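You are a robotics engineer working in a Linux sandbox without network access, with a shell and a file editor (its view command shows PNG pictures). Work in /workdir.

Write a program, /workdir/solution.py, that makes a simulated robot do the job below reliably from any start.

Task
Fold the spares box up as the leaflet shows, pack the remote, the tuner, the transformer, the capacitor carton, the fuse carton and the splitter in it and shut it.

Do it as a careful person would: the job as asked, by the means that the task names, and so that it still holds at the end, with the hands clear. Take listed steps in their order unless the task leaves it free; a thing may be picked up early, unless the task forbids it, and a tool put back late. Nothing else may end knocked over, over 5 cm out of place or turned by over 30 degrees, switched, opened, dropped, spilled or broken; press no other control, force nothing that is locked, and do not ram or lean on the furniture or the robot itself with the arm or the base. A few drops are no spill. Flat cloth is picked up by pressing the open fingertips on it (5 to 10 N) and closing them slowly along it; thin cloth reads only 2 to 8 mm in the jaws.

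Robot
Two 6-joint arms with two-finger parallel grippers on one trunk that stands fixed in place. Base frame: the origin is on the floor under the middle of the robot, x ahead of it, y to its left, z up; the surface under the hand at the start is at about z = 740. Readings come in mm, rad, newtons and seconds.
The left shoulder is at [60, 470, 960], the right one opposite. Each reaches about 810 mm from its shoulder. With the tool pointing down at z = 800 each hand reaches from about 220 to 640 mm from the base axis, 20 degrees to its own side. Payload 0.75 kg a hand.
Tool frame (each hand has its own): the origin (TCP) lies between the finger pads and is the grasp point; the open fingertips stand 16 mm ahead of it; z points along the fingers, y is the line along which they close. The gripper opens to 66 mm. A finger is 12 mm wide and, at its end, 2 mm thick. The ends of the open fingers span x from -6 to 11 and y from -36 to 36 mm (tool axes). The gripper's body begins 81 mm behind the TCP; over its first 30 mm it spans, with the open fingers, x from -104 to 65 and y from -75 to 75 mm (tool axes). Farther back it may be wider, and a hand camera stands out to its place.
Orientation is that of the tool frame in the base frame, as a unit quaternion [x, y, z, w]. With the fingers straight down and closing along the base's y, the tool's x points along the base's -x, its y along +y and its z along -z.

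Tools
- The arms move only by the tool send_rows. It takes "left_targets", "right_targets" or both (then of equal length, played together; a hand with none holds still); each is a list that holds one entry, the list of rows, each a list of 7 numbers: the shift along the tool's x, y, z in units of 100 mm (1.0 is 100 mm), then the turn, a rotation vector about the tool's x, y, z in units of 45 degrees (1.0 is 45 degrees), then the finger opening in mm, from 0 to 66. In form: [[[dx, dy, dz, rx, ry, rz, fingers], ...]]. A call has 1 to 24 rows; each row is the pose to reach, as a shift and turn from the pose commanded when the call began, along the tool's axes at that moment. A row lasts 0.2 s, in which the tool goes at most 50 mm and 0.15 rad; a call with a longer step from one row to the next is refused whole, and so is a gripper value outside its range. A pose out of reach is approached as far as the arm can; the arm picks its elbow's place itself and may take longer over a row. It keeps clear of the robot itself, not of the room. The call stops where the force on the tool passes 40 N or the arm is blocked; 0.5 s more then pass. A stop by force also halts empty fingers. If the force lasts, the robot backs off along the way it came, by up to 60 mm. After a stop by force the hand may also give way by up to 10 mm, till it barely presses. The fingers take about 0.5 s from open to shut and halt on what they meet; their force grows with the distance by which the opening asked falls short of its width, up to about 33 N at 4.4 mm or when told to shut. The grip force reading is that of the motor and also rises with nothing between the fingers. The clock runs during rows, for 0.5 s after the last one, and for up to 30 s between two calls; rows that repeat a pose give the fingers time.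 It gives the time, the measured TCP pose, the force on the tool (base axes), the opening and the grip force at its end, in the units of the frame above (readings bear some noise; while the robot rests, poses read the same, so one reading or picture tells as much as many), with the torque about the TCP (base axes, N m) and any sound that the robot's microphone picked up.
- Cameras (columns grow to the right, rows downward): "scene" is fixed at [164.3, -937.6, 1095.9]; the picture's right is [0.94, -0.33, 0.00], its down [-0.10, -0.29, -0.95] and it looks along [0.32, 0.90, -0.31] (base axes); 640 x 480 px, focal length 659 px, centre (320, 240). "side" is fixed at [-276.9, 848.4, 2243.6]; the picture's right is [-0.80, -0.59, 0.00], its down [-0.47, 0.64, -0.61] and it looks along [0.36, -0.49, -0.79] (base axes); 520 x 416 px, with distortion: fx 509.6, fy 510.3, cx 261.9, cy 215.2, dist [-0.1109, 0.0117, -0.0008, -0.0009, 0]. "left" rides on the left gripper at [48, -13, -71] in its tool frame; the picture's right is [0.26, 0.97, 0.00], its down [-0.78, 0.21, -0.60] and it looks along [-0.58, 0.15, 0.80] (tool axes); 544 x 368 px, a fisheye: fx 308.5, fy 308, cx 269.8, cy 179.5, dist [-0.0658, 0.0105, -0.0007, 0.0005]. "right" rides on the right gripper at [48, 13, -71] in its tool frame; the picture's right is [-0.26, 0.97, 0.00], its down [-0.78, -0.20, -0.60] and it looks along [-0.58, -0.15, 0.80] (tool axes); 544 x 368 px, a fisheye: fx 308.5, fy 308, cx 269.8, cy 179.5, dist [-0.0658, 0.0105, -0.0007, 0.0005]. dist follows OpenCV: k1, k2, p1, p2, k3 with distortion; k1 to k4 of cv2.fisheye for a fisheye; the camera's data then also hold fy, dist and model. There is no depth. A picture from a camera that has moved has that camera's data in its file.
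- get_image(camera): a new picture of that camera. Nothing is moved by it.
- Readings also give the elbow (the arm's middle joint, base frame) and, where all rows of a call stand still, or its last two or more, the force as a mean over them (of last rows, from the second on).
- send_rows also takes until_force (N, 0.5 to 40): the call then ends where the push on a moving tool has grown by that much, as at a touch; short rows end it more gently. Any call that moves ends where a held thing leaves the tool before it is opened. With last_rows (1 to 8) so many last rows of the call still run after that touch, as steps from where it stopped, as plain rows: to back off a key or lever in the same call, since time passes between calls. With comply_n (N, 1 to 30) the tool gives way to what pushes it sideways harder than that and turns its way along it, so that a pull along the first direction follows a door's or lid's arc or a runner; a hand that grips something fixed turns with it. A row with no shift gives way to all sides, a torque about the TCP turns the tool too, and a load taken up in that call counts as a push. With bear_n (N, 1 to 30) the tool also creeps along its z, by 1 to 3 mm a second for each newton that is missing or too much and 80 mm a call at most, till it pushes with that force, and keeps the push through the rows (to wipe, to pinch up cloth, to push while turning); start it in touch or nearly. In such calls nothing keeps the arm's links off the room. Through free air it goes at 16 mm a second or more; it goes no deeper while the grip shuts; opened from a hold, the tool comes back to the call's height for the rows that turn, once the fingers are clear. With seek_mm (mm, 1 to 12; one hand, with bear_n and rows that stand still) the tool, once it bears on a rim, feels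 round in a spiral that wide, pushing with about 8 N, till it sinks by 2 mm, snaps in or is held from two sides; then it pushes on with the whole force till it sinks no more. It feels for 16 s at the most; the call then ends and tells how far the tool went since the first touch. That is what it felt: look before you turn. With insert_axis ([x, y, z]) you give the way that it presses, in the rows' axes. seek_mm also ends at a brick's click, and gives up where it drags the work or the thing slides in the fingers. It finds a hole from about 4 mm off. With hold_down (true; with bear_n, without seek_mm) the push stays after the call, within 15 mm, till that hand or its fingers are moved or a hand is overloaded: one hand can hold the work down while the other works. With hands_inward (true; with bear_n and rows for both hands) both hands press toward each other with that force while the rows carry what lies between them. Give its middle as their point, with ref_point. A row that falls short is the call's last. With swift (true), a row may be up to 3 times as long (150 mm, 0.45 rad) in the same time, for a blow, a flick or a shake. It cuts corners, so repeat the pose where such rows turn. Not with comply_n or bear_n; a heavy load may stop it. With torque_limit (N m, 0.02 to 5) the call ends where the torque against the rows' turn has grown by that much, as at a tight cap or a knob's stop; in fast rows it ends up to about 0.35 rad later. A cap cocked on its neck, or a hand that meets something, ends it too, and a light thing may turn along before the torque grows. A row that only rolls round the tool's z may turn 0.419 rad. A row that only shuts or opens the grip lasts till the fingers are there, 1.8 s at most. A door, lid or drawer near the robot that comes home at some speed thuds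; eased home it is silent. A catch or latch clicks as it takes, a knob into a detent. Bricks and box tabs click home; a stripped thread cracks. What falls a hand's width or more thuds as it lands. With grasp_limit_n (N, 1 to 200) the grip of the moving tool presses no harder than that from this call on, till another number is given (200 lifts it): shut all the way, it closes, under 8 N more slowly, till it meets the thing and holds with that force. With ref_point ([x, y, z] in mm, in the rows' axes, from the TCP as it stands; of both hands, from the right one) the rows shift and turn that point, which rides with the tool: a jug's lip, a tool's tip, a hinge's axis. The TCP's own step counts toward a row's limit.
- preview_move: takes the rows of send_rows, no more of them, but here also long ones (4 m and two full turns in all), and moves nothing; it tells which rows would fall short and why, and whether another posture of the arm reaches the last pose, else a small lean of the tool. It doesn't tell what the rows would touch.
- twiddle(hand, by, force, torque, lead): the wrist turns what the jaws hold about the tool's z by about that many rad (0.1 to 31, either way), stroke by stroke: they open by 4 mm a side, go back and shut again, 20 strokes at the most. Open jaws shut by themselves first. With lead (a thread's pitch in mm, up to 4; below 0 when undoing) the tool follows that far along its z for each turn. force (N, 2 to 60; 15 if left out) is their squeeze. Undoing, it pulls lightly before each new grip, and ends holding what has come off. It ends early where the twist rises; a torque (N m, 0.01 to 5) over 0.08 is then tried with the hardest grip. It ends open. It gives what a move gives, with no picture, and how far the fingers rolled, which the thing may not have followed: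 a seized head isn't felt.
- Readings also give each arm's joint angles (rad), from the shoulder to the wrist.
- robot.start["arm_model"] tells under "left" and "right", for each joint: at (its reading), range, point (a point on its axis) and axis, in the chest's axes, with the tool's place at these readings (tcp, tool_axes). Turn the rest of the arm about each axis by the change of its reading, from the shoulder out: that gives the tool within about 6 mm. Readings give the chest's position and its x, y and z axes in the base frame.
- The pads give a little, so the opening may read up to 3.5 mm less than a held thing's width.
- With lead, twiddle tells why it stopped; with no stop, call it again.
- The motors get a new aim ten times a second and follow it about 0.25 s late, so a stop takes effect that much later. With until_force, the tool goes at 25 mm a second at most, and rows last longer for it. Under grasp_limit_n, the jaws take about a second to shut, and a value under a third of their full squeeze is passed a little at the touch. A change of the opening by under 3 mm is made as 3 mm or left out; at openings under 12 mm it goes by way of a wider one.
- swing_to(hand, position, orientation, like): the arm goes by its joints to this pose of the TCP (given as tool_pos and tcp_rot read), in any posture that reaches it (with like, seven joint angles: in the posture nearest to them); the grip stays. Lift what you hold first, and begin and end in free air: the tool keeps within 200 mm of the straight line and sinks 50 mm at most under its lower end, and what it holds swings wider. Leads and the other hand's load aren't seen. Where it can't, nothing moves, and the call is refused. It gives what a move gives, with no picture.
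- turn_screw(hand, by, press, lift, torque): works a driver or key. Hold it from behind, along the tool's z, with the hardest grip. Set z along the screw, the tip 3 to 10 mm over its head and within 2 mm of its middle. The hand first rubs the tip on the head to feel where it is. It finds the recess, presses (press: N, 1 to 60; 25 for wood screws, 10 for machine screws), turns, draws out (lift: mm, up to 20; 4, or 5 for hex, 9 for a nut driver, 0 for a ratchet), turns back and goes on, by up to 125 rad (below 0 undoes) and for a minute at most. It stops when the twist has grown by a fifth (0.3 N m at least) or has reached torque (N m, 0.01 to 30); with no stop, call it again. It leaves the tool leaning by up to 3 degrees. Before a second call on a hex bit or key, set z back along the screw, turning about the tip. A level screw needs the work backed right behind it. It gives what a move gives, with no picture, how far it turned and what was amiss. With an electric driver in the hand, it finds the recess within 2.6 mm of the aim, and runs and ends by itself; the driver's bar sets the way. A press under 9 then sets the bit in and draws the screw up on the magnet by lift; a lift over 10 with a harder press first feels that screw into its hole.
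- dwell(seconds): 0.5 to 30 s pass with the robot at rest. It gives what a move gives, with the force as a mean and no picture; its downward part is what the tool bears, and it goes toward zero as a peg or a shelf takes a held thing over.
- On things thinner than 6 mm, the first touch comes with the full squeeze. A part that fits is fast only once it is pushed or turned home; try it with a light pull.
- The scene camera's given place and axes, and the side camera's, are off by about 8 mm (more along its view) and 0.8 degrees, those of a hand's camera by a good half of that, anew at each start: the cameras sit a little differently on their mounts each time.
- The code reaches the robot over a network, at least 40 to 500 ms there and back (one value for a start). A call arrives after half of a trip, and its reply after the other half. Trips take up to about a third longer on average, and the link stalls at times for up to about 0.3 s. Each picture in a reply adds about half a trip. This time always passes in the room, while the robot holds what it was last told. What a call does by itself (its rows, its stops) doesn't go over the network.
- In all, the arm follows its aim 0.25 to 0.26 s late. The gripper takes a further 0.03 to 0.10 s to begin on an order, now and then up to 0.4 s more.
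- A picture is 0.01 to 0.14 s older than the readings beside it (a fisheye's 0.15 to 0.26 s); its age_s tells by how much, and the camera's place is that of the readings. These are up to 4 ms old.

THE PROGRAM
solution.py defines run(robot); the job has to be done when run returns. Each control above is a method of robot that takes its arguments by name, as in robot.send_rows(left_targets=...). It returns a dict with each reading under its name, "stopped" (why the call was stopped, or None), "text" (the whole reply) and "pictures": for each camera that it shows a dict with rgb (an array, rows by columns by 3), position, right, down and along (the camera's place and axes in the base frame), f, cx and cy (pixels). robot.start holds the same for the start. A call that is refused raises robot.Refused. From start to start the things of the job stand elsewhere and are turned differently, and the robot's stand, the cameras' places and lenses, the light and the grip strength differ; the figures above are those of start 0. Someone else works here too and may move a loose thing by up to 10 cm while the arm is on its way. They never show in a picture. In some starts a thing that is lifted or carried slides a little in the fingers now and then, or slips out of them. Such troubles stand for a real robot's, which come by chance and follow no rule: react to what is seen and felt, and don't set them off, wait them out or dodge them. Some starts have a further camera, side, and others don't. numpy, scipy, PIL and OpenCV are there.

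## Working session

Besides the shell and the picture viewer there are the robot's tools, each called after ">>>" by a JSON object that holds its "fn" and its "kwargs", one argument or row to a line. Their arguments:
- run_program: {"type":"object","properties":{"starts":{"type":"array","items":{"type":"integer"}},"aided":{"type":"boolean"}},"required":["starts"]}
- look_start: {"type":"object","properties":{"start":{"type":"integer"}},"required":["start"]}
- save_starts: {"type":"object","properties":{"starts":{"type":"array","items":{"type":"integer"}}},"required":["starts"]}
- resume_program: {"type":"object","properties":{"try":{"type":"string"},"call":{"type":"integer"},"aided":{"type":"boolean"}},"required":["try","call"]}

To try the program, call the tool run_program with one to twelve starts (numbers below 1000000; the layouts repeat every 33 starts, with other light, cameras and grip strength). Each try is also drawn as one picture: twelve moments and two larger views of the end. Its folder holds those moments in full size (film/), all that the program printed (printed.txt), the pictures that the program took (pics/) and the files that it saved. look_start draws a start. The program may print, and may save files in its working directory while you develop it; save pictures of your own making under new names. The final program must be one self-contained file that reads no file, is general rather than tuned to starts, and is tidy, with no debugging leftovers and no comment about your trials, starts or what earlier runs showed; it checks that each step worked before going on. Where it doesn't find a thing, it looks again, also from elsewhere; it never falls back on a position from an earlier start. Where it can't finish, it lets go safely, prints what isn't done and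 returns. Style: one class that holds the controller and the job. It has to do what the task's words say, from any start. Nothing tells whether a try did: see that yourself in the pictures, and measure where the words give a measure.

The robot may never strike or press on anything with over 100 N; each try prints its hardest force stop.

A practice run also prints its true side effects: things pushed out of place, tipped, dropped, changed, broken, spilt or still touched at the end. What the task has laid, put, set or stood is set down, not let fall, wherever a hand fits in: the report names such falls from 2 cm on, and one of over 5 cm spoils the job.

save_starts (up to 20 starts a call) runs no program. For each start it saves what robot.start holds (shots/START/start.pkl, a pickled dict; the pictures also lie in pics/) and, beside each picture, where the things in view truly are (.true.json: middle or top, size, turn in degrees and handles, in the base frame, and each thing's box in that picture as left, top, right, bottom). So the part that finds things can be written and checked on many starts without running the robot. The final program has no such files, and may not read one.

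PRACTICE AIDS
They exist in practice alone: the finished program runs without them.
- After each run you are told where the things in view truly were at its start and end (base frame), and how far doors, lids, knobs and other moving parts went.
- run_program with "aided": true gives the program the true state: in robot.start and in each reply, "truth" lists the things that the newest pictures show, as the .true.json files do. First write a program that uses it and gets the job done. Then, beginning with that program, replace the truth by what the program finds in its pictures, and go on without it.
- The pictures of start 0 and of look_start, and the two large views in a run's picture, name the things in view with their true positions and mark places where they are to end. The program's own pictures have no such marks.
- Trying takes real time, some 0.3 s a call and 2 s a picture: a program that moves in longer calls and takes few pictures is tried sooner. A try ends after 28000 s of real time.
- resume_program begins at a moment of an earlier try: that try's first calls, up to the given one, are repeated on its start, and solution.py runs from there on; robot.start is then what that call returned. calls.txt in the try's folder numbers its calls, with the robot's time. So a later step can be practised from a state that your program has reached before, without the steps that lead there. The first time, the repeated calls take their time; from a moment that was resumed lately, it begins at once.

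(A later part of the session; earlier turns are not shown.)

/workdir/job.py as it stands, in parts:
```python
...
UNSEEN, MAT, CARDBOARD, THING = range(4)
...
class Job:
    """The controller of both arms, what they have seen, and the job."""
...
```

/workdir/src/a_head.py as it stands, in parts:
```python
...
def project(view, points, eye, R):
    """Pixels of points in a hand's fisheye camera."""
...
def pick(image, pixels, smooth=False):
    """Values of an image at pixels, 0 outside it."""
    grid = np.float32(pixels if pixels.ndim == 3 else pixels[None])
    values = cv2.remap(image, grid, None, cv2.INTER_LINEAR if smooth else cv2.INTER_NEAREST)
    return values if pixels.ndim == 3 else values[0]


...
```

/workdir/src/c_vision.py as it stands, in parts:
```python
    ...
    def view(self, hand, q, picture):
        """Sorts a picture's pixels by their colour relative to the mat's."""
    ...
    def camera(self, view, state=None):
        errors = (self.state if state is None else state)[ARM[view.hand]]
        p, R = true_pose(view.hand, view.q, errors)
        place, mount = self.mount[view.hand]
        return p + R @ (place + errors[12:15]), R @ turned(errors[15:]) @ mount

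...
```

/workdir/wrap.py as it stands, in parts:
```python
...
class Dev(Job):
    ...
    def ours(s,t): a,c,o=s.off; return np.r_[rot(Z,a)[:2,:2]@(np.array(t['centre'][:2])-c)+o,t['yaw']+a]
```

>>> {"fn": "run_program", "kwargs": {
  "starts": [2,3,8,12,15,26,29,30],
  "aided": true
}}

```text
start 2: the program ran to its end; ended at 150 s after 76 calls; force stops 0; side effects: none; picture: runs/045_start2/film.png
truly, at the start (base frame, mm): spares box middle [384.0, -214.0, 741.0], turned -7.0 degrees; remote middle [397.0, 233.0, 749.0], turned 87.0 degrees; spares box inside top [384.0, -212.0, 743.0], turned -7.0 degrees; tuner middle [462.0, -595.0, 748.0], turned 75.0 degrees; transformer middle [533.0, 154.0, 756.0], turned -39.0 degrees; capacitor carton middle [264.0, -506.0, 755.0], turned -8.0 degrees; fuse carton middle [351.0, -464.0, 751.0], turned -107.0 degrees; splitter middle [361.0, -549.0, 750.0], turned -133.0 degrees; spares box left lid wing middle [281.0, 29.0, 741.0], turned to 0.0 degrees (shut 90.0, open 0.0); spares box left back ear middle [258.0, -83.0, 741.0], turned to 0.0 degrees (shut 90.0, open 0.0); spares box lid middle [411.0, 11.0, 741.0], turned to 0.0 degrees (shut 90.0, open 0.0); spares box back wall middle [398.0, -99.0, 741.0], turned to -0.0 degrees (shut 90.0, open 0.0); spares box left side middle [245.0, -197.0, 741.0], turned to 0.0 degrees (shut 90.0, open 0.0); spares box lid flap middle [423.0, 116.0, 741.0], turned to 0.0 degrees (shut 90.0, open 0.0); spares box right lid wing middle [541.0, -2.0, 741.0], turned to 0.0 degrees (shut 90.0, open 0.0); spares box inner wall middle [364.0, -383.0, 741.0], turned to 0.0 degrees (shut 90.0, open 0.0)
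truly, at the end (base frame, mm): spares box middle [384.0, -214.0, 741.0], turned -7.0 degrees; remote middle [397.0, 233.0, 749.0], turned 87.0 degrees; spares box inside top [384.0, -212.0, 743.0], turned -7.0 degrees; tuner middle [462.0, -595.0, 748.0], turned 75.0 degrees; transformer middle [533.0, 154.0, 756.0], turned -39.0 degrees; capacitor carton middle [264.0, -506.0, 755.0], turned -8.0 degrees; fuse carton middle [351.0, -464.0, 751.0], turned -107.0 degrees; splitter middle [361.0, -549.0, 750.0], turned -133.0 degrees; valve carton middle [218.0, 413.0, 775.0], turned -80.0 degrees; spares box inner wall middle [364.0, -383.0, 741.0], turned to 0.0 degrees (shut 90.0, open 0.0); spares box wall top middle [367.0, -356.0, 741.0], turned to -0.0 degrees (shut 90.0, open 0.0); spares box front wall middle [371.0, -329.0, 741.0], turned to -0.0 degrees (shut 90.0, open 0.0); spares box left front ear middle [231.0, -314.0, 741.0], turned to -0.0 degrees (shut 90.0, open 0.0); caddy middle [410.0, 610.0, 760.0], turned -90.0 degrees; spares box right front ear middle [510.0, -347.0, 741.0], turned to -0.0 degrees (shut 90.0, open 0.0); spares box left side middle [245.0, -197.0, 741.0], turned to 0.0 degrees (shut 90.0, open 0.0)
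truly, parts that move: spares box left lid wing turns from 90 (shut) to 0 (open) degrees: 0 at the start, 0 to 0 on the way, 0 at the end; spares box left back ear turns from 90 (shut) to 0 (open) degrees: 0 at the start, 0 to 0 on the way, 0 at the end; spares box lid turns from 90 (shut) to 0 (open) degrees: 0 at the start, 0 to 0 on the way, 0 at the end; spares box back wall turns from 90 (shut) to 0 (open) degrees: -0 at the start, -0 to -0 on the way, -0 at the end; spares box left side turns from 90 (shut) to 0 (open) degrees: 0 at the start, 0 to 0 on the way, 0 at the end; spares box lid flap turns from 90 (shut) to 0 (open) degrees: 0 at the start, 0 to 0 on the way, 0 at the end; spares box right lid wing turns from 90 (shut) to 0 (open) degrees: 0 at the start, 0 to 0 on the way, 0 at the end; spares box inner wall turns from 90 (shut) to 0 (open) degrees: 0 at the start, 0 to 0 on the way, 0 at the end

start 3: the program ran to its end; ended at 136 s after 76 calls; force stops 0; side effects: none; picture: runs/045_start3/film.png
truly, at the start (base frame, mm): spares box middle [388.0, -42.0, 741.0], turned 36.0 degrees; remote middle [290.0, 436.0, 749.0], turned 148.0 degrees; spares box inside top [387.0, -40.0, 743.0], turned 36.0 degrees; tuner middle [494.0, -395.0, 748.0], turned -167.0 degrees; transformer middle [403.0, 400.0, 756.0], turned -56.0 degrees; capacitor carton middle [640.0, -279.0, 755.0], turned 169.0 degrees; fuse carton middle [323.0, -319.0, 751.0], turned 49.0 degrees; splitter middle [519.0, -326.0, 750.0], turned -154.0 degrees; spares box back wall middle [319.0, 52.0, 741.0], turned to -0.0 degrees (shut 90.0, open 0.0); spares box lid middle [254.0, 141.0, 741.0], turned to -0.0 degrees (shut 90.0, open 0.0);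 spares box left lid wing middle [147.0, 66.0, 741.0], turned to 0.0 degrees (shut 90.0, open 0.0); spares box left back ear middle [206.0, -32.0, 741.0], turned to 0.0 degrees (shut 90.0, open 0.0); reflector screen middle [420.0, -513.0, 785.0], turned -90.0 degrees; spares box right lid wing middle [357.0, 221.0, 741.0], turned to 0.0 degrees (shut 90.0, open 0.0); spares box left front ear middle [344.0, -219.0, 741.0], turned to 0.0 degrees (shut 90.0, open 0.0); spares box lid flap middle [191.0, 226.0, 741.0], turned to 0.0 degrees (shut 90.0, open 0.0)
truly, at the end (base frame, mm): spares box middle [388.0, -42.0, 741.0], turned 36.0 degrees; remote middle [290.0, 436.0, 749.0], turned 148.0 degrees; spares box inside top [387.0, -40.0, 743.0], turned 36.0 degrees; tuner middle [494.0, -395.0, 748.0], turned -167.0 degrees; transformer middle [403.0, 400.0, 756.0], turned -56.0 degrees; capacitor carton middle [640.0, -279.0, 755.0], turned 169.0 degrees; fuse carton middle [323.0, -319.0, 751.0], turned 49.0 degrees; splitter middle [519.0, -326.0, 750.0], turned -154.0 degrees; reflector screen middle [420.0, -513.0, 785.0], turned -90.0 degrees; valve carton middle [268.0, 613.0, 775.0], turned -80.0 degrees; spares box left front ear middle [344.0, -219.0, 741.0], turned to 0.0 degrees (shut 90.0, open 0.0); spares box right lid wing middle [357.0, 221.0, 741.0], turned to 0.0 degrees (shut 90.0, open 0.0); folded dipole middle [420.0, -608.0, 758.0], turned -90.0 degrees; spares box lid flap middle [191.0, 226.0, 741.0], turned to 0.0 degrees (shut 90.0, open 0.0); heat paste bottle middle [310.0, 672.0, 784.0], turned -100.0 degrees; spares box lid middle [254.0, 141.0, 741.0], turned to -0.0 degrees (shut 90.0, open 0.0)
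truly, parts that move: spares box back wall turns from 90 (shut) to 0 (open) degrees: -0 at the start, -0 to -0 on the way, -0 at the end; spares box lid turns from 90 (shut) to 0 (open) degrees: -0 at the start, -0 to -0 on the way, -0 at the end; spares box left lid wing turns from 90 (shut) to 0 (open) degrees: 0 at the start, 0 to 0 on the way, 0 at the end; spares box left back ear turns from 90 (shut) to 0 (open) degrees: 0 at the start, 0 to 0 on the way, 0 at the end; spares box right lid wing turns from 90 (shut) to 0 (open) degrees: 0 at the start, 0 to 0 on the way, 0 at the end; spares box left front ear turns from 90 (shut) to 0 (open) degrees: 0 at the start, 0 to 0 on the way, 0 at the end; spares box lid flap turns from 90 (shut) to 0 (open) degrees: 0 at the start, 0 to 0 on the way, 0 at the end; spares box right back ear turns from 90 (shut) to 0 (open) degrees: 0 at the start, 0 to 0 on the way, 0 at the end

start 8: the program ran to its end; ended at 134 s after 76 calls; force stops 0; side effects: none; picture: runs/045_start8/film.png
truly, at the start (base frame, mm): spares box middle [316.0, -151.0, 741.0], turned 16.0 degrees; remote middle [389.0, 253.0, 749.0], turned -62.0 degrees; spares box inside top [315.0, -150.0, 743.0], turned 16.0 degrees; tuner middle [421.0, -396.0, 748.0], turned 79.0 degrees; transformer middle [426.0, 377.0, 756.0], turned 67.0 degrees; capacitor carton middle [224.0, -467.0, 755.0], turned 24.0 degrees; fuse carton middle [331.0, -444.0, 751.0], turned -160.0 degrees; splitter middle [516.0, -406.0, 750.0], turned 171.0 degrees; reflector screen middle [370.0, -613.0, 785.0], turned -90.0 degrees; spares box inner wall middle [362.0, -315.0, 741.0], turned to -0.0 degrees (shut 90.0, open 0.0); spares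 box wall top middle [354.0, -289.0, 741.0], turned to -0.0 degrees (shut 90.0, open 0.0); spares box front wall middle [347.0, -263.0, 741.0], turned to -0.0 degrees (shut 90.0, open 0.0); spares box lid middle [254.0, 66.0, 741.0], turned to -0.0 degrees (shut 90.0, open 0.0); spares box back wall middle [284.0, -40.0, 741.0], turned to -0.0 degrees (shut 90.0, open 0.0); spares box left front ear middle [212.0, -303.0, 741.0], turned to -0.0 degrees (shut 90.0, open 0.0); spares box right front ear middle [483.0, -226.0, 741.0], turned to -0.0 degrees (shut 90.0, open 0.0)
truly, at the end (base frame, mm): spares box middle [316.0, -151.0, 741.0], turned 16.0 degrees; remote middle [389.0, 253.0, 749.0], turned -62.0 degrees; spares box inside top [315.0, -150.0, 743.0], turned 16.0 degrees; tuner middle [421.0, -396.0, 748.0], turned 79.0 degrees; transformer middle [426.0, 377.0, 756.0], turned 67.0 degrees; capacitor carton middle [224.0, -467.0, 755.0], turned 24.0 degrees; fuse carton middle [331.0, -444.0, 751.0], turned -160.0 degrees; splitter middle [516.0, -406.0, 750.0], turned 171.0 degrees; spares box inner wall middle [362.0, -315.0, 741.0], turned to -0.0 degrees (shut 90.0, open 0.0); valve carton middle [218.0, 513.0, 775.0], turned -80.0 degrees; spares box wall top middle [354.0, -289.0, 741.0], turned to -0.0 degrees (shut 90.0, open 0.0); heat paste bottle middle [260.0, 572.0, 784.0], turned -100.0 degrees; spares box front wall middle [347.0, -263.0, 741.0], turned to -0.0 degrees (shut 90.0, open 0.0); reflector screen middle [370.0, -613.0, 785.0], turned -90.0 degrees; spares box left front ear middle [212.0, -303.0, 741.0], turned to -0.0 degrees (shut 90.0, open 0.0); fuse tin middle [218.0, 631.0, 769.0], turned -80.0 degrees
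truly, parts that move: spares box inner wall turns from 90 (shut) to 0 (open) degrees: -0 at the start, -0 to -0 on the way, -0 at the end; spares box wall top turns from 90 (shut) to 0 (open) degrees: -0 at the start, -0 to -0 on the way, -0 at the end; spares box front wall turns from 90 (shut) to 0 (open) degrees: -0 at the start, -0 to -0 on the way, -0 at the end; spares box lid turns from 90 (shut) to 0 (open) degrees: -0 at the start, -0 to -0 on the way, -0 at the end; spares box back wall turns from 90 (shut) to 0 (open) degrees: -0 at the start, -0 to -0 on the way, -0 at the end; spares box left front ear turns from 90 (shut) to 0 (open) degrees: -0 at the start, -0 to -0 on the way, -0 at the end; spares box right front ear turns from 90 (shut) to 0 (open) degrees: -0 at the start, -0 to -0 on the way, -0 at the end; spares box lid flap turns from 90 (shut) to 0 (open) degrees: 0 at the start, 0 to 0 on the way, 0 at the end

start 12: the program ran to its end; ended at 129 s after 76 calls; force stops 0; side effects: none; picture: runs/045_start12/film.png
truly, at the start (base frame, mm): spares box middle [359.0, -201.0, 741.0], turned -18.0 degrees; remote middle [321.0, 299.0, 749.0], turned -69.0 degrees; spares box inside top [360.0, -199.0, 743.0], turned -18.0 degrees; tuner middle [573.0, -398.0, 748.0], turned 83.0 degrees; transformer middle [532.0, 214.0, 756.0], turned 60.0 degrees; capacitor carton middle [531.0, -509.0, 755.0], turned 27.0 degrees; fuse carton middle [271.0, -455.0, 751.0], turned -47.0 degrees; splitter middle [403.0, -477.0, 750.0], turned -145.0 degrees; spares box left back ear middle [262.0, -48.0, 741.0], turned to 0.0 degrees (shut 90.0, open 0.0); spares box left lid wing middle [307.0, 58.0, 741.0], turned to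 0.0 degrees (shut 90.0, open 0.0); spares box back wall middle [395.0, -91.0, 741.0], turned to -0.0 degrees (shut 90.0, open 0.0); spares box left side middle [225.0, -157.0, 741.0], turned to 0.0 degrees (shut 90.0, open 0.0); spares box inner wall middle [306.0, -363.0, 741.0], turned to 0.0 degrees (shut 90.0, open 0.0); spares box wall top middle [314.0, -337.0, 741.0], turned to -0.0 degrees (shut 90.0, open 0.0); spares box lid middle [430.0, 14.0, 741.0], turned to 0.0 degrees (shut 90.0, open 0.0); spares box front wall middle [323.0, -311.0, 741.0], turned to -0.0 degrees (shut 90.0, open 0.0)
truly, at the end (base frame, mm): spares box middle [359.0, -201.0, 741.0], turned -18.0 degrees; remote middle [321.0, 299.0, 749.0], turned -69.0 degrees; spares box inside top [360.0, -199.0, 743.0], turned -18.0 degrees; tuner middle [573.0, -398.0, 748.0], turned 83.0 degrees; transformer middle [532.0, 214.0, 756.0], turned 60.0 degrees; capacitor carton middle [531.0, -509.0, 755.0], turned 27.0 degrees; fuse carton middle [271.0, -455.0, 751.0], turned -47.0 degrees; splitter middle [403.0, -477.0, 750.0], turned -145.0 degrees; valve carton middle [268.0, 463.0, 775.0], turned -80.0 degrees; spares box inner wall middle [306.0, -363.0, 741.0], turned to 0.0 degrees (shut 90.0, open 0.0); heat paste bottle middle [310.0, 522.0, 784.0], turned -100.0 degrees; spares box wall top middle [314.0, -337.0, 741.0], turned to -0.0 degrees (shut 90.0, open 0.0); spares box front wall middle [323.0, -311.0, 741.0], turned to -0.0 degrees (shut 90.0, open 0.0); spares box right front ear middle [456.0, -357.0, 741.0], turned to -0.0 degrees (shut 90.0, open 0.0); fuse tin middle [268.0, 581.0, 769.0], turned -80.0 degrees; spares box left front ear middle [189.0, -269.0,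 741.0], turned to -0.0 degrees (shut 90.0, open 0.0)
truly, parts that move: spares box left back ear turns from 90 (shut) to 0 (open) degrees: 0 at the start, 0 to 0 on the way, 0 at the end; spares box left lid wing turns from 90 (shut) to 0 (open) degrees: 0 at the start, 0 to 0 on the way, 0 at the end; spares box back wall turns from 90 (shut) to 0 (open) degrees: -0 at the start, -0 to -0 on the way, -0 at the end; spares box left side turns from 90 (shut) to 0 (open) degrees: 0 at the start, 0 to 0 on the way, 0 at the end; spares box inner wall turns from 90 (shut) to 0 (open) degrees: 0 at the start, 0 to 0 on the way, 0 at the end; spares box wall top turns from 90 (shut) to 0 (open) degrees: -0 at the start, -0 to -0 on the way, -0 at the end; spares box lid turns from 90 (shut) to 0 (open) degrees: 0 at the start, 0 to 0 on the way, 0 at the end; spares box front wall turns from 90 (shut) to 0 (open) degrees: -0 at the start, -0 to -0 on the way, -0 at the end

start 15: the program ran to its end; ended at 134 s after 76 calls; force stops 0; side effects: none; picture: runs/045_start15/film.png
truly, at the start (base frame, mm): spares box middle [321.0, -183.0, 741.0], turned -18.0 degrees; remote middle [341.0, 280.0, 749.0], turned -2.0 degrees; spares box inside top [322.0, -181.0, 743.0], turned -18.0 degrees; tuner middle [352.0, -506.0, 748.0], turned -127.0 degrees; transformer middle [527.0, 197.0, 756.0], turned -7.0 degrees; capacitor carton middle [476.0, -397.0, 755.0], turned -121.0 degrees; fuse carton middle [235.0, -402.0, 751.0], turned 79.0 degrees; splitter middle [261.0, -475.0, 750.0], turned 151.0 degrees; spares box left back ear middle [223.0, -31.0, 741.0], turned to 0.0 degrees (shut 90.0, open 0.0); spares box back wall middle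 [357.0, -73.0, 741.0], turned to -0.0 degrees (shut 90.0, open 0.0); spares box left side middle [187.0, -140.0, 741.0], turned to 0.0 degrees (shut 90.0, open 0.0); spares box left lid wing middle [267.0, 75.0, 741.0], turned to 0.0 degrees (shut 90.0, open 0.0); spares box lid middle [390.0, 33.0, 741.0], turned to 0.0 degrees (shut 90.0, open 0.0); reflector screen middle [370.0, -613.0, 785.0], turned -90.0 degrees; spares box right back ear middle [490.0, -116.0, 741.0], turned to 0.0 degrees (shut 90.0, open 0.0); spares box inner wall middle [270.0, -345.0, 741.0], turned to 0.0 degrees (shut 90.0, open 0.0)
truly, at the end (base frame, mm): spares box middle [321.0, -183.0, 741.0], turned -18.0 degrees; remote middle [341.0, 280.0, 749.0], turned -2.0 degrees; spares box inside top [322.0, -181.0, 743.0], turned -18.0 degrees; tuner middle [352.0, -506.0, 748.0], turned -127.0 degrees; transformer middle [527.0, 197.0, 756.0], turned -7.0 degrees; capacitor carton middle [476.0, -397.0, 755.0], turned -121.0 degrees; fuse carton middle [235.0, -402.0, 751.0], turned 79.0 degrees; splitter middle [261.0, -475.0, 750.0], turned 151.0 degrees; spares box inner wall middle [270.0, -345.0, 741.0], turned to 0.0 degrees (shut 90.0, open 0.0); valve carton middle [218.0, 513.0, 775.0], turned -80.0 degrees; spares box wall top middle [278.0, -319.0, 741.0], turned to -0.0 degrees (shut 90.0, open 0.0); spares box right front ear middle [420.0, -338.0, 741.0], turned to -0.0 degrees (shut 90.0, open 0.0); spares box front wall middle [286.0, -293.0, 741.0], turned to -0.0 degrees (shut 90.0, open 0.0); heat paste bottle middle [260.0, 572.0, 784.0], turned -100.0 degrees; reflector screen middle [370.0, -613.0, 785.0], turned -90.0 degrees; spares box right side middle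 [456.0, -226.0, 741.0], turned to 0.0 degrees (shut 90.0, open 0.0)
truly, parts that move: spares box left back ear turns from 90 (shut) to 0 (open) degrees: 0 at the start, 0 to 0 on the way, 0 at the end; spares box back wall turns from 90 (shut) to 0 (open) degrees: -0 at the start, -0 to -0 on the way, -0 at the end; spares box left side turns from 90 (shut) to 0 (open) degrees: 0 at the start, 0 to 0 on the way, 0 at the end; spares box left lid wing turns from 90 (shut) to 0 (open) degrees: 0 at the start, 0 to 0 on the way, 0 at the end; spares box lid turns from 90 (shut) to 0 (open) degrees: 0 at the start, 0 to 0 on the way, 0 at the end; spares box right back ear turns from 90 (shut) to 0 (open) degrees: 0 at the start, 0 to 0 on the way, 0 at the end; spares box inner wall turns from 90 (shut) to 0 (open) degrees: 0 at the start, 0 to 0 on the way, 0 at the end; spares box wall top turns from 90 (shut) to 0 (open) degrees: -0 at the start, -0 to -0 on the way, -0 at the end

start 26: the program ran to its end; ended at 125 s after 76 calls; force stops 0; side effects: none; picture: runs/045_start26/film.png
truly, at the start (base frame, mm): spares box middle [296.0, -77.0, 741.0], turned -5.0 degrees; remote middle [387.0, 341.0, 749.0], turned -77.0 degrees; spares box inside top [297.0, -76.0, 743.0], turned -5.0 degrees; tuner middle [518.0, -327.0, 748.0], turned -144.0 degrees; transformer middle [521.0, 325.0, 756.0], turned -177.0 degrees; capacitor carton middle [394.0, -416.0, 755.0], turned -106.0 degrees; fuse carton middle [297.0, -460.0, 751.0], turned -67.0 degrees; splitter middle [310.0, -384.0, 750.0], turned 132.0 degrees; spares box right front ear middle [426.0, -207.0, 741.0], turned to -0.0 degrees (shut 90.0, open 0.0); spares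 box inner wall middle [281.0, -247.0, 741.0], turned to 0.0 degrees (shut 90.0, open 0.0); reflector screen middle [370.0, -613.0, 785.0], turned -90.0 degrees; spares box wall top middle [284.0, -220.0, 741.0], turned to -0.0 degrees (shut 90.0, open 0.0); spares box back wall middle [307.0, 38.0, 741.0], turned to -0.0 degrees (shut 90.0, open 0.0); spares box front wall middle [286.0, -193.0, 741.0], turned to -0.0 degrees (shut 90.0, open 0.0); spares box left back ear middle [167.0, 50.0, 741.0], turned to 0.0 degrees (shut 90.0, open 0.0); spares box lid middle [316.0, 148.0, 741.0], turned to 0.0 degrees (shut 90.0, open 0.0)
truly, at the end (base frame, mm): spares box middle [296.0, -77.0, 741.0], turned -5.0 degrees; remote middle [387.0, 341.0, 749.0], turned -77.0 degrees; spares box inside top [297.0, -76.0, 743.0], turned -5.0 degrees; tuner middle [518.0, -327.0, 748.0], turned -144.0 degrees; transformer middle [521.0, 325.0, 756.0], turned -177.0 degrees; capacitor carton middle [394.0, -416.0, 755.0], turned -106.0 degrees; fuse carton middle [297.0, -460.0, 751.0], turned -67.0 degrees; splitter middle [310.0, -384.0, 750.0], turned 132.0 degrees; valve carton middle [218.0, 513.0, 775.0], turned -80.0 degrees; heat paste bottle middle [260.0, 572.0, 784.0], turned -100.0 degrees; reflector screen middle [370.0, -613.0, 785.0], turned -90.0 degrees; spares box lid flap middle [326.0, 254.0, 741.0], turned to 0.0 degrees (shut 90.0, open 0.0); spares box inner wall middle [281.0, -247.0, 741.0], turned to 0.0 degrees (shut 90.0, open 0.0); spares box wall top middle [284.0, -220.0, 741.0], turned to -0.0 degrees (shut 90.0, open 0.0); spares box front wall middle [286.0, -193.0, 741.0], turned to -0.0 degrees (shut 90.0, open 0.0); spares box right front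 ear middle [426.0, -207.0, 741.0], turned to -0.0 degrees (shut 90.0, open 0.0)
truly, parts that move: spares box right front ear turns from 90 (shut) to 0 (open) degrees: -0 at the start, -0 to -0 on the way, -0 at the end; spares box inner wall turns from 90 (shut) to 0 (open) degrees: 0 at the start, 0 to 0 on the way, 0 at the end; spares box wall top turns from 90 (shut) to 0 (open) degrees: -0 at the start, -0 to -0 on the way, -0 at the end; spares box back wall turns from 90 (shut) to 0 (open) degrees: -0 at the start, -0 to -0 on the way, -0 at the end; spares box front wall turns from 90 (shut) to 0 (open) degrees: -0 at the start, -0 to -0 on the way, -0 at the end; spares box left back ear turns from 90 (shut) to 0 (open) degrees: 0 at the start, 0 to 0 on the way, 0 at the end; spares box lid turns from 90 (shut) to 0 (open) degrees: 0 at the start, 0 to 0 on the way, 0 at the end; spares box lid flap turns from 90 (shut) to 0 (open) degrees: 0 at the start, 0 to 0 on the way, 0 at the end

start 29: the program ran to its end; ended at 136 s after 76 calls; force stops 0; side effects: none; picture: runs/045_start29/film.png
truly, at the start (base frame, mm): spares box middle [407.0, -203.0, 741.0], turned 18.0 degrees; remote middle [311.0, 240.0, 749.0], turned -51.0 degrees; spares box inside top [406.0, -202.0, 743.0], turned 18.0 degrees; tuner middle [568.0, -569.0, 748.0], turned -103.0 degrees; transformer middle [432.0, 199.0, 756.0], turned 160.0 degrees; capacitor carton middle [503.0, -433.0, 755.0], turned -169.0 degrees; fuse carton middle [324.0, -492.0, 751.0], turned -46.0 degrees; splitter middle [450.0, -552.0, 750.0], turned -173.0 degrees; spares box lid middle [338.0, 12.0, 741.0], turned to 0.0 degrees (shut 90.0, open 0.0); spares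 box left lid wing middle [213.0, -24.0, 741.0], turned to 0.0 degrees (shut 90.0, open 0.0); spares box back wall middle [371.0, -93.0, 741.0], turned to -0.0 degrees (shut 90.0, open 0.0); spares box left back ear middle [238.0, -136.0, 741.0], turned to 0.0 degrees (shut 90.0, open 0.0); spares box lid flap middle [306.0, 114.0, 741.0], turned to 0.0 degrees (shut 90.0, open 0.0); spares box right lid wing middle [462.0, 55.0, 741.0], turned to 0.0 degrees (shut 90.0, open 0.0); spares box left side middle [272.0, -246.0, 741.0], turned to 0.0 degrees (shut 90.0, open 0.0); spares box right back ear middle [506.0, -51.0, 741.0], turned to 0.0 degrees (shut 90.0, open 0.0)
truly, at the end (base frame, mm): spares box middle [407.0, -203.0, 741.0], turned 18.0 degrees; remote middle [311.0, 240.0, 749.0], turned -51.0 degrees; spares box inside top [406.0, -202.0, 743.0], turned 18.0 degrees; tuner middle [568.0, -569.0, 748.0], turned -103.0 degrees; transformer middle [432.0, 199.0, 756.0], turned 160.0 degrees; capacitor carton middle [503.0, -433.0, 755.0], turned -169.0 degrees; fuse carton middle [324.0, -492.0, 751.0], turned -46.0 degrees; splitter middle [450.0, -552.0, 750.0], turned -173.0 degrees; valve carton middle [268.0, 413.0, 775.0], turned -80.0 degrees; heat paste bottle middle [310.0, 472.0, 784.0], turned -100.0 degrees; spares box left front ear middle [308.0, -358.0, 741.0], turned to -0.0 degrees (shut 90.0, open 0.0); solder tube middle [310.0, 590.0, 779.0], turned -90.0 degrees; spares box inner wall middle [458.0, -365.0, 741.0], turned to 0.0 degrees (shut 90.0, open 0.0); spares box wall top middle [450.0, -340.0, 741.0], turned to -0.0 degrees (shut 90.0, open 0.0); spares box front wall middle [442.0, -314.0, 741.0], turned to -0.0 degrees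 (shut 90.0, open 0.0); spares box left side middle [272.0, -246.0, 741.0], turned to 0.0 degrees (shut 90.0, open 0.0)
truly, parts that move: spares box lid turns from 90 (shut) to 0 (open) degrees: 0 at the start, 0 to 0 on the way, 0 at the end; spares box left lid wing turns from 90 (shut) to 0 (open) degrees: 0 at the start, 0 to 0 on the way, 0 at the end; spares box back wall turns from 90 (shut) to 0 (open) degrees: -0 at the start, -0 to -0 on the way, -0 at the end; spares box left back ear turns from 90 (shut) to 0 (open) degrees: 0 at the start, 0 to 0 on the way, 0 at the end; spares box lid flap turns from 90 (shut) to 0 (open) degrees: 0 at the start, 0 to 0 on the way, 0 at the end; spares box right lid wing turns from 90 (shut) to 0 (open) degrees: 0 at the start, 0 to 0 on the way, 0 at the end; spares box left side turns from 90 (shut) to 0 (open) degrees: 0 at the start, 0 to 0 on the way, 0 at the end; spares box right back ear turns from 90 (shut) to 0 (open) degrees: 0 at the start, 0 to 0 on the way, 0 at the end

start 30: the program ran to its end; ended at 123 s after 76 calls; force stops 0; side effects: none; picture: runs/045_start30/film.png
truly, at the start (base frame, mm): spares box middle [364.0, -224.0, 741.0], turned 6.0 degrees; remote middle [274.0, 259.0, 749.0], turned -52.0 degrees; spares box inside top [363.0, -223.0, 743.0], turned 6.0 degrees; tuner middle [373.0, -571.0, 748.0], turned -151.0 degrees; transformer middle [390.0, 178.0, 756.0], turned -126.0 degrees; capacitor carton middle [292.0, -620.0, 755.0], turned 59.0 degrees; fuse carton middle [303.0, -501.0, 751.0], turned 174.0 degrees; splitter middle [439.0, -474.0, 750.0], turned 29.0 degrees; spares box lid middle [340.0, 1.0, 741.0], turned to 0.0 degrees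 (shut 90.0, open 0.0); spares box left lid wing middle [210.0, -9.0, 741.0], turned to 0.0 degrees (shut 90.0, open 0.0); spares box back wall middle [352.0, -109.0, 741.0], turned to -0.0 degrees (shut 90.0, open 0.0); spares box left back ear middle [212.0, -124.0, 741.0], turned to 0.0 degrees (shut 90.0, open 0.0); spares box lid flap middle [329.0, 106.0, 741.0], turned to 0.0 degrees (shut 90.0, open 0.0); spares box right lid wing middle [470.0, 18.0, 741.0], turned to 0.0 degrees (shut 90.0, open 0.0); spares box left side middle [224.0, -239.0, 741.0], turned to 0.0 degrees (shut 90.0, open 0.0); spares box right back ear middle [491.0, -95.0, 741.0], turned to 0.0 degrees (shut 90.0, open 0.0)
truly, at the end (base frame, mm): spares box middle [364.0, -224.0, 741.0], turned 6.0 degrees; remote middle [274.0, 259.0, 749.0], turned -52.0 degrees; spares box inside top [363.0, -223.0, 743.0], turned 6.0 degrees; tuner middle [373.0, -571.0, 748.0], turned -151.0 degrees; transformer middle [390.0, 178.0, 756.0], turned -126.0 degrees; capacitor carton middle [292.0, -620.0, 755.0], turned 59.0 degrees; fuse carton middle [303.0, -501.0, 751.0], turned 174.0 degrees; splitter middle [439.0, -474.0, 750.0], turned 29.0 degrees; heat paste bottle middle [260.0, 472.0, 784.0], turned -100.0 degrees; valve carton middle [218.0, 413.0, 775.0], turned -80.0 degrees; spares box inner wall middle [381.0, -393.0, 741.0], turned to 0.0 degrees (shut 90.0, open 0.0); spares box wall top middle [378.0, -367.0, 741.0], turned to -0.0 degrees (shut 90.0, open 0.0); spares box front wall middle [376.0, -339.0, 741.0], turned to -0.0 degrees (shut 90.0, open 0.0); spares box left front ear middle [236.0, -356.0, 741.0], turned to -0.0 degrees (shut 90.0, open 0.0); fuse tin middle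 [218.0, 531.0, 769.0], turned -80.0 degrees; caddy middle [410.0, 610.0, 760.0], turned -90.0 degrees
truly, parts that move: spares box lid turns from 90 (shut) to 0 (open) degrees: 0 at the start, 0 to 0 on the way, 0 at the end; spares box left lid wing turns from 90 (shut) to 0 (open) degrees: 0 at the start, 0 to 0 on the way, 0 at the end; spares box back wall turns from 90 (shut) to 0 (open) degrees: -0 at the start, -0 to -0 on the way, -0 at the end; spares box left back ear turns from 90 (shut) to 0 (open) degrees: 0 at the start, 0 to 0 on the way, 0 at the end; spares box lid flap turns from 90 (shut) to 0 (open) degrees: 0 at the start, 0 to 0 on the way, 0 at the end; spares box right lid wing turns from 90 (shut) to 0 (open) degrees: 0 at the start, 0 to 0 on the way, 0 at the end; spares box left side turns from 90 (shut) to 0 (open) degrees: 0 at the start, 0 to 0 on the way, 0 at the end; spares box right back ear turns from 90 (shut) to 0 (open) degrees: 0 at the start, 0 to 0 on the way, 0 at the end
```

```bash
cd /workdir; cut -c1-120 runs/045*/log.txt | grep -v KEPT; cat > load.py <<'E'
from wrap import *
import glob
class Rb: pass
def load(run):
    L=pickle.load(open(glob.glob(f'/workdir/runs/{run}/log.pkl')[-1],'rb')); r=Rb(); r.start=L['start']; j=Job(r); j.state=L['state'].copy(); j.fingers=L['fingers']; j.off=L['off']
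    j.shots=L['shots']; j.V=[j.view(s['hand'],s['q'],s['c']) for s in L['shots']]; j.T=dict(L['t0'])
    for s in L['shots'][:18]: j.T.update(s['truth'])
    j.ours=lambda t:Dev.ours(j,t); return j
S45=[2,3,8,12,15,26,29,30]
E
cat > t_map.py <<'E'
from load import *
ims=[]
G=np.stack(np.meshgrid(np.arange(120,760,2.5),np.arange(-720,620,2.5),[742.],indexing='ij'),-1)[:,:,0]
for s in S45:
    j=load(f'045_start{s}'); K=np.array([pick(v.kind,project(v,G,*j.camera(v))) for v in j.V]+[])[:18]; C=np.array([pick(v.rgb,project(v,G,*j.camera(v))) for v in j.V[:18]]); C[K==0]=np.nan
    im=np.uint8(np.nan_to_num(np.nanmedian(C,0)))[...,::-1]; n=(K>0).sum(0); m=(K==MAT).sum(0); c=(K==CARDBOARD).sum(0)
    im2=np.uint8(np.dstack([(n-m-c)/np.maximum(n,1),m/np.maximum(n,1),c/np.maximum(n,1)])*255); im2[(m>0)&(m<n/2)]=(255,255,255)
    ims.append((im,im2))
for k in (0,1): cv2.imwrite('v/m%d.png'%k,np.vstack([np.hstack([x[k] for x in (ims+[(im*0,im*0)])[i:i+3]]) for i in (0,3,6)]))
E
python3 -W ignore t_map.py
```

```text
57 share 0.8409490333919156 [ 361.  -198.9  -17.9] {'name': 'spares box', 'centre': [359.0, -201.0, 741.0], 'size': [233
57 share 0.867338003502627 [ 325.7 -186.7  -18.2] {'name': 'spares box', 'centre': [321.0, -183.0, 741.0], 'size': [233.
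57 share 0.8751555371215264 [ 379.5 -217.    -7. ] {'name': 'spares box', 'centre': [384.0, -214.0, 741.0], 'size': [233
57 share 0.786203746002741 [293.5 -79.1  -5.5] {'name': 'spares box', 'centre': [296.0, -77.0, 741.0], 'size': [233.0, 1
57 share 0.871295886775763 [ 404.2 -207.7   17.2] {'name': 'spares box', 'centre': [407.0, -203.0, 741.0], 'size': [233.
57 share 0.8506265664160401 [395.8 -43.7  36.5] {'name': 'spares box', 'centre': [388.0, -42.0, 741.0], 'size': [233.0, 
57 share 0.8928067700987306 [ 368.  -222.8    6. ] {'name': 'spares box', 'centre': [364.0, -224.0, 741.0], 'size': [233
57 share 0.7845839714139867 [ 318.4 -152.3   16.4] {'name': 'spares box', 'centre': [316.0, -151.0, 741.0], 'size': [233
```

View /workdir/v/m0.png

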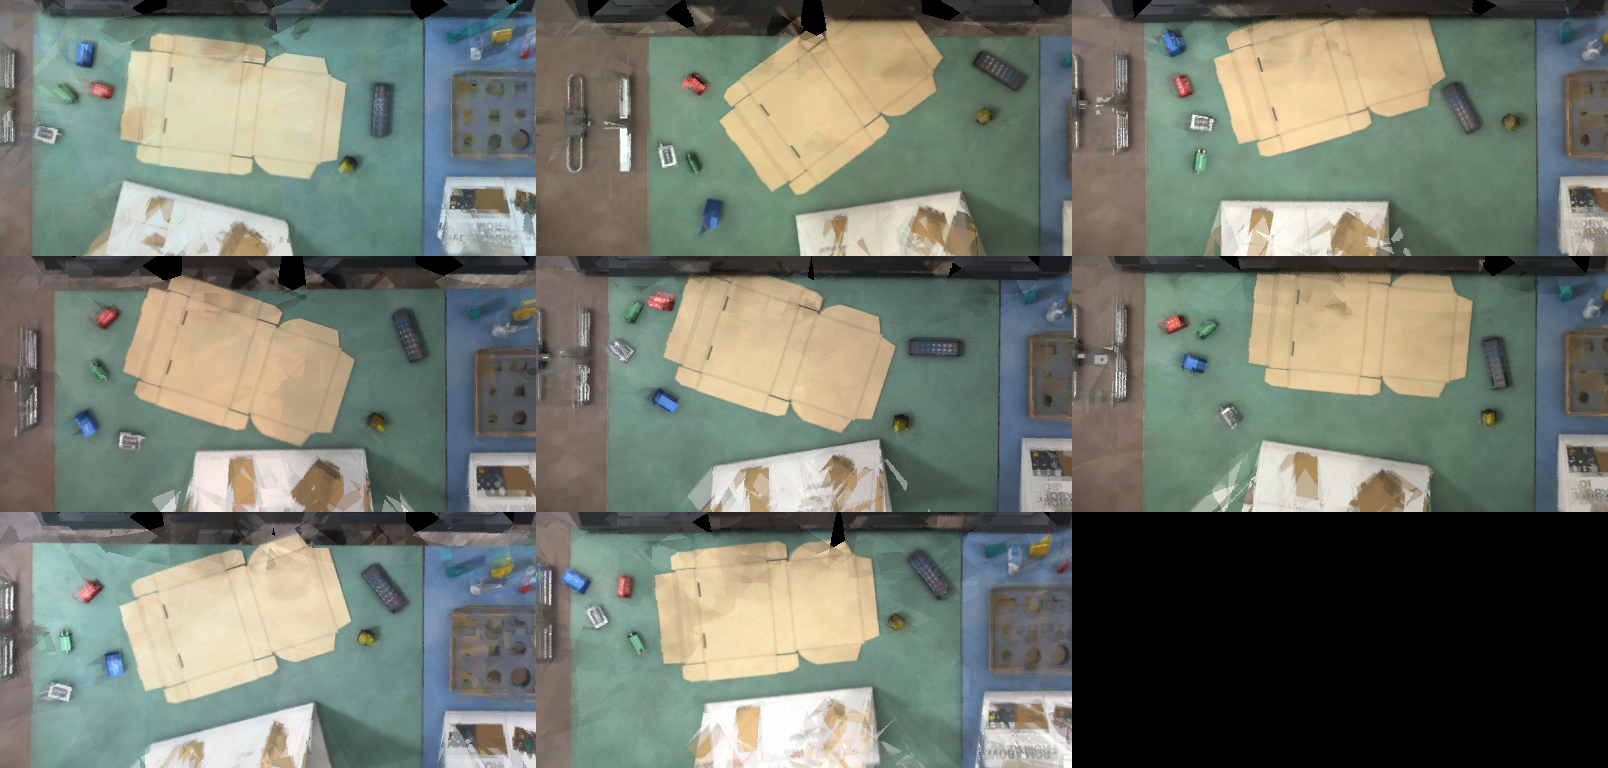

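View /workdir/v/m1.png

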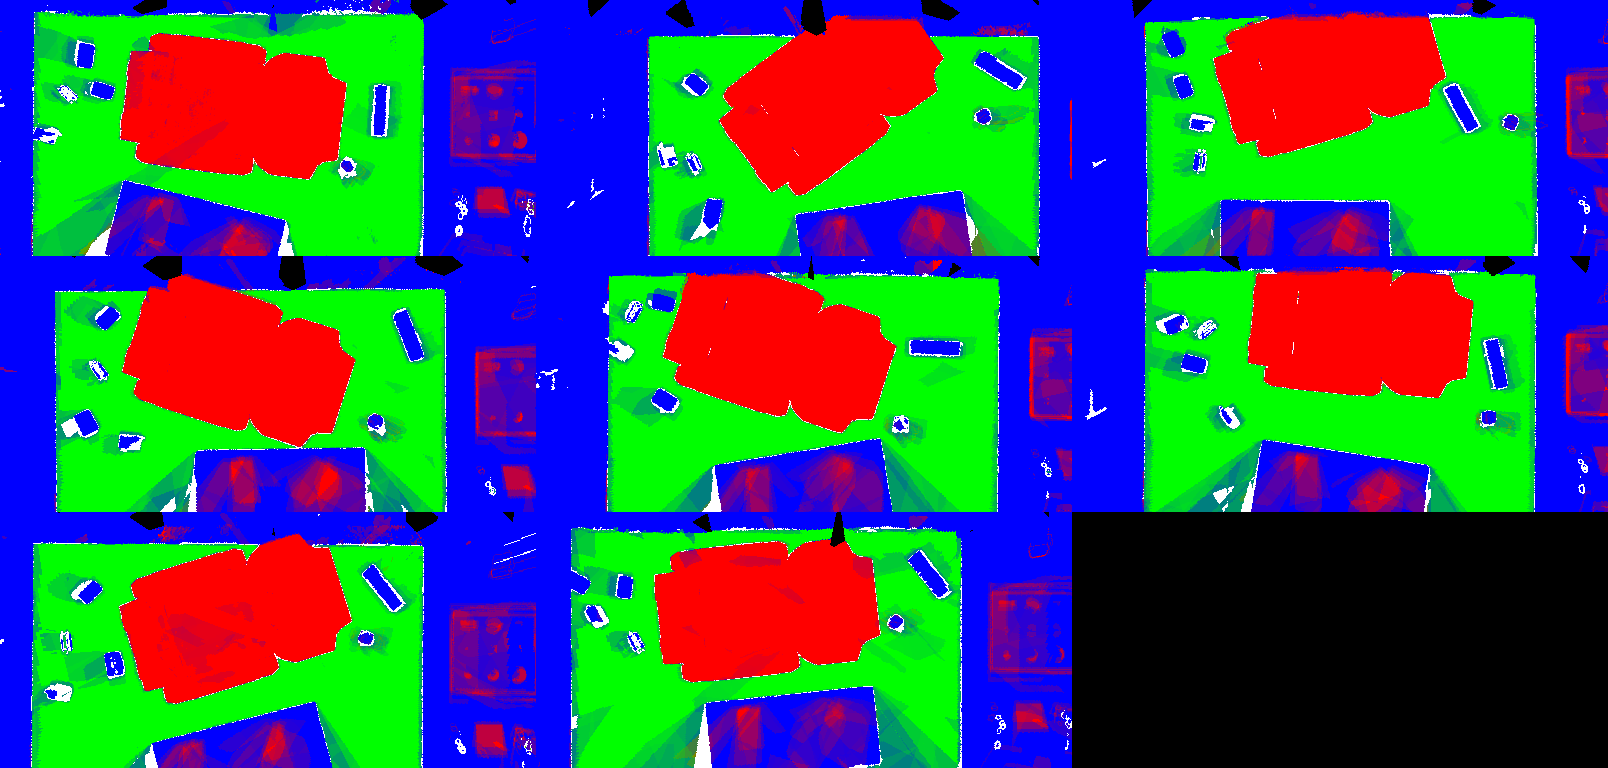

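```bash
cd /workdir && cat > t_it.py <<'E'
from load import *
rows=[]
for s in (2,3,12,30):
    j=load(f'045_start{s}'); r=[];r2=[]
    for v,sh in zip(j.V[18:],j.shots[18:]):
        t=j.T[sh['tag']]; u=project(v,np.r_[j.ours(t)[:2],755],*j.camera(v)).astype(int); w=110 if sh['tag']=='remote' else 60
        cut=lambda a:cv2.resize(cv2.copyMakeBorder(a,200,200,200,200,0)[u[1]+200-w:u[1]+200+w,u[0]+200-w:u[0]+200+w],(200,200),interpolation=cv2.INTER_CUBIC)
        r.append(cut(sh['c']['rgb'][...,::-1].copy())); r2.append(cv2.resize(cut(np.uint8([[0,0,0],[0,160,0],[0,0,255],[255,255,255]])[v.kind]),(100,100)))
    rows.append(np.hstack(r+[np.vstack([np.hstack(r2[:3]),np.hstack(r2[3:])])]))
cv2.imwrite('v/m.png',np.vstack(rows)); print([(k,j.T[k]['size']) for k in j.T if 'size' in j.T[k] and not k.startswith('spa')])
E
python3 t_it.py
```

```text
[('remote', [42.0, 130.0, 18.0]), ('tuner', [63.0, 38.0, 17.0]), ('transformer', [40.0, 36.0, 32.0]), ('capacitor carton', [55.0, 36.0, 30.0]), ('fuse carton', [50.0, 30.0, 22.0]), ('splitter', [61.0, 26.0, 20.0]), ('valve carton', [24.0, 24.0, 70.0]), ('caddy', [388.0, 200.0, 40.0]), ('caddy leaflet', [420.0, 193.0, 265.0]), ('heat paste bottle', [27.0, 27.0, 88.0]), ('solder tube', [18.0, 18.0, 78.0]), ('fuse tin', [40.0, 20.0, 58.0]), ('freezer spray can', [44.0, 44.0, 115.0]), ('box leaflet', [420.0, 193.0, 265.0]), ('reflector screen', [62.0, 240.0, 90.0])]
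```

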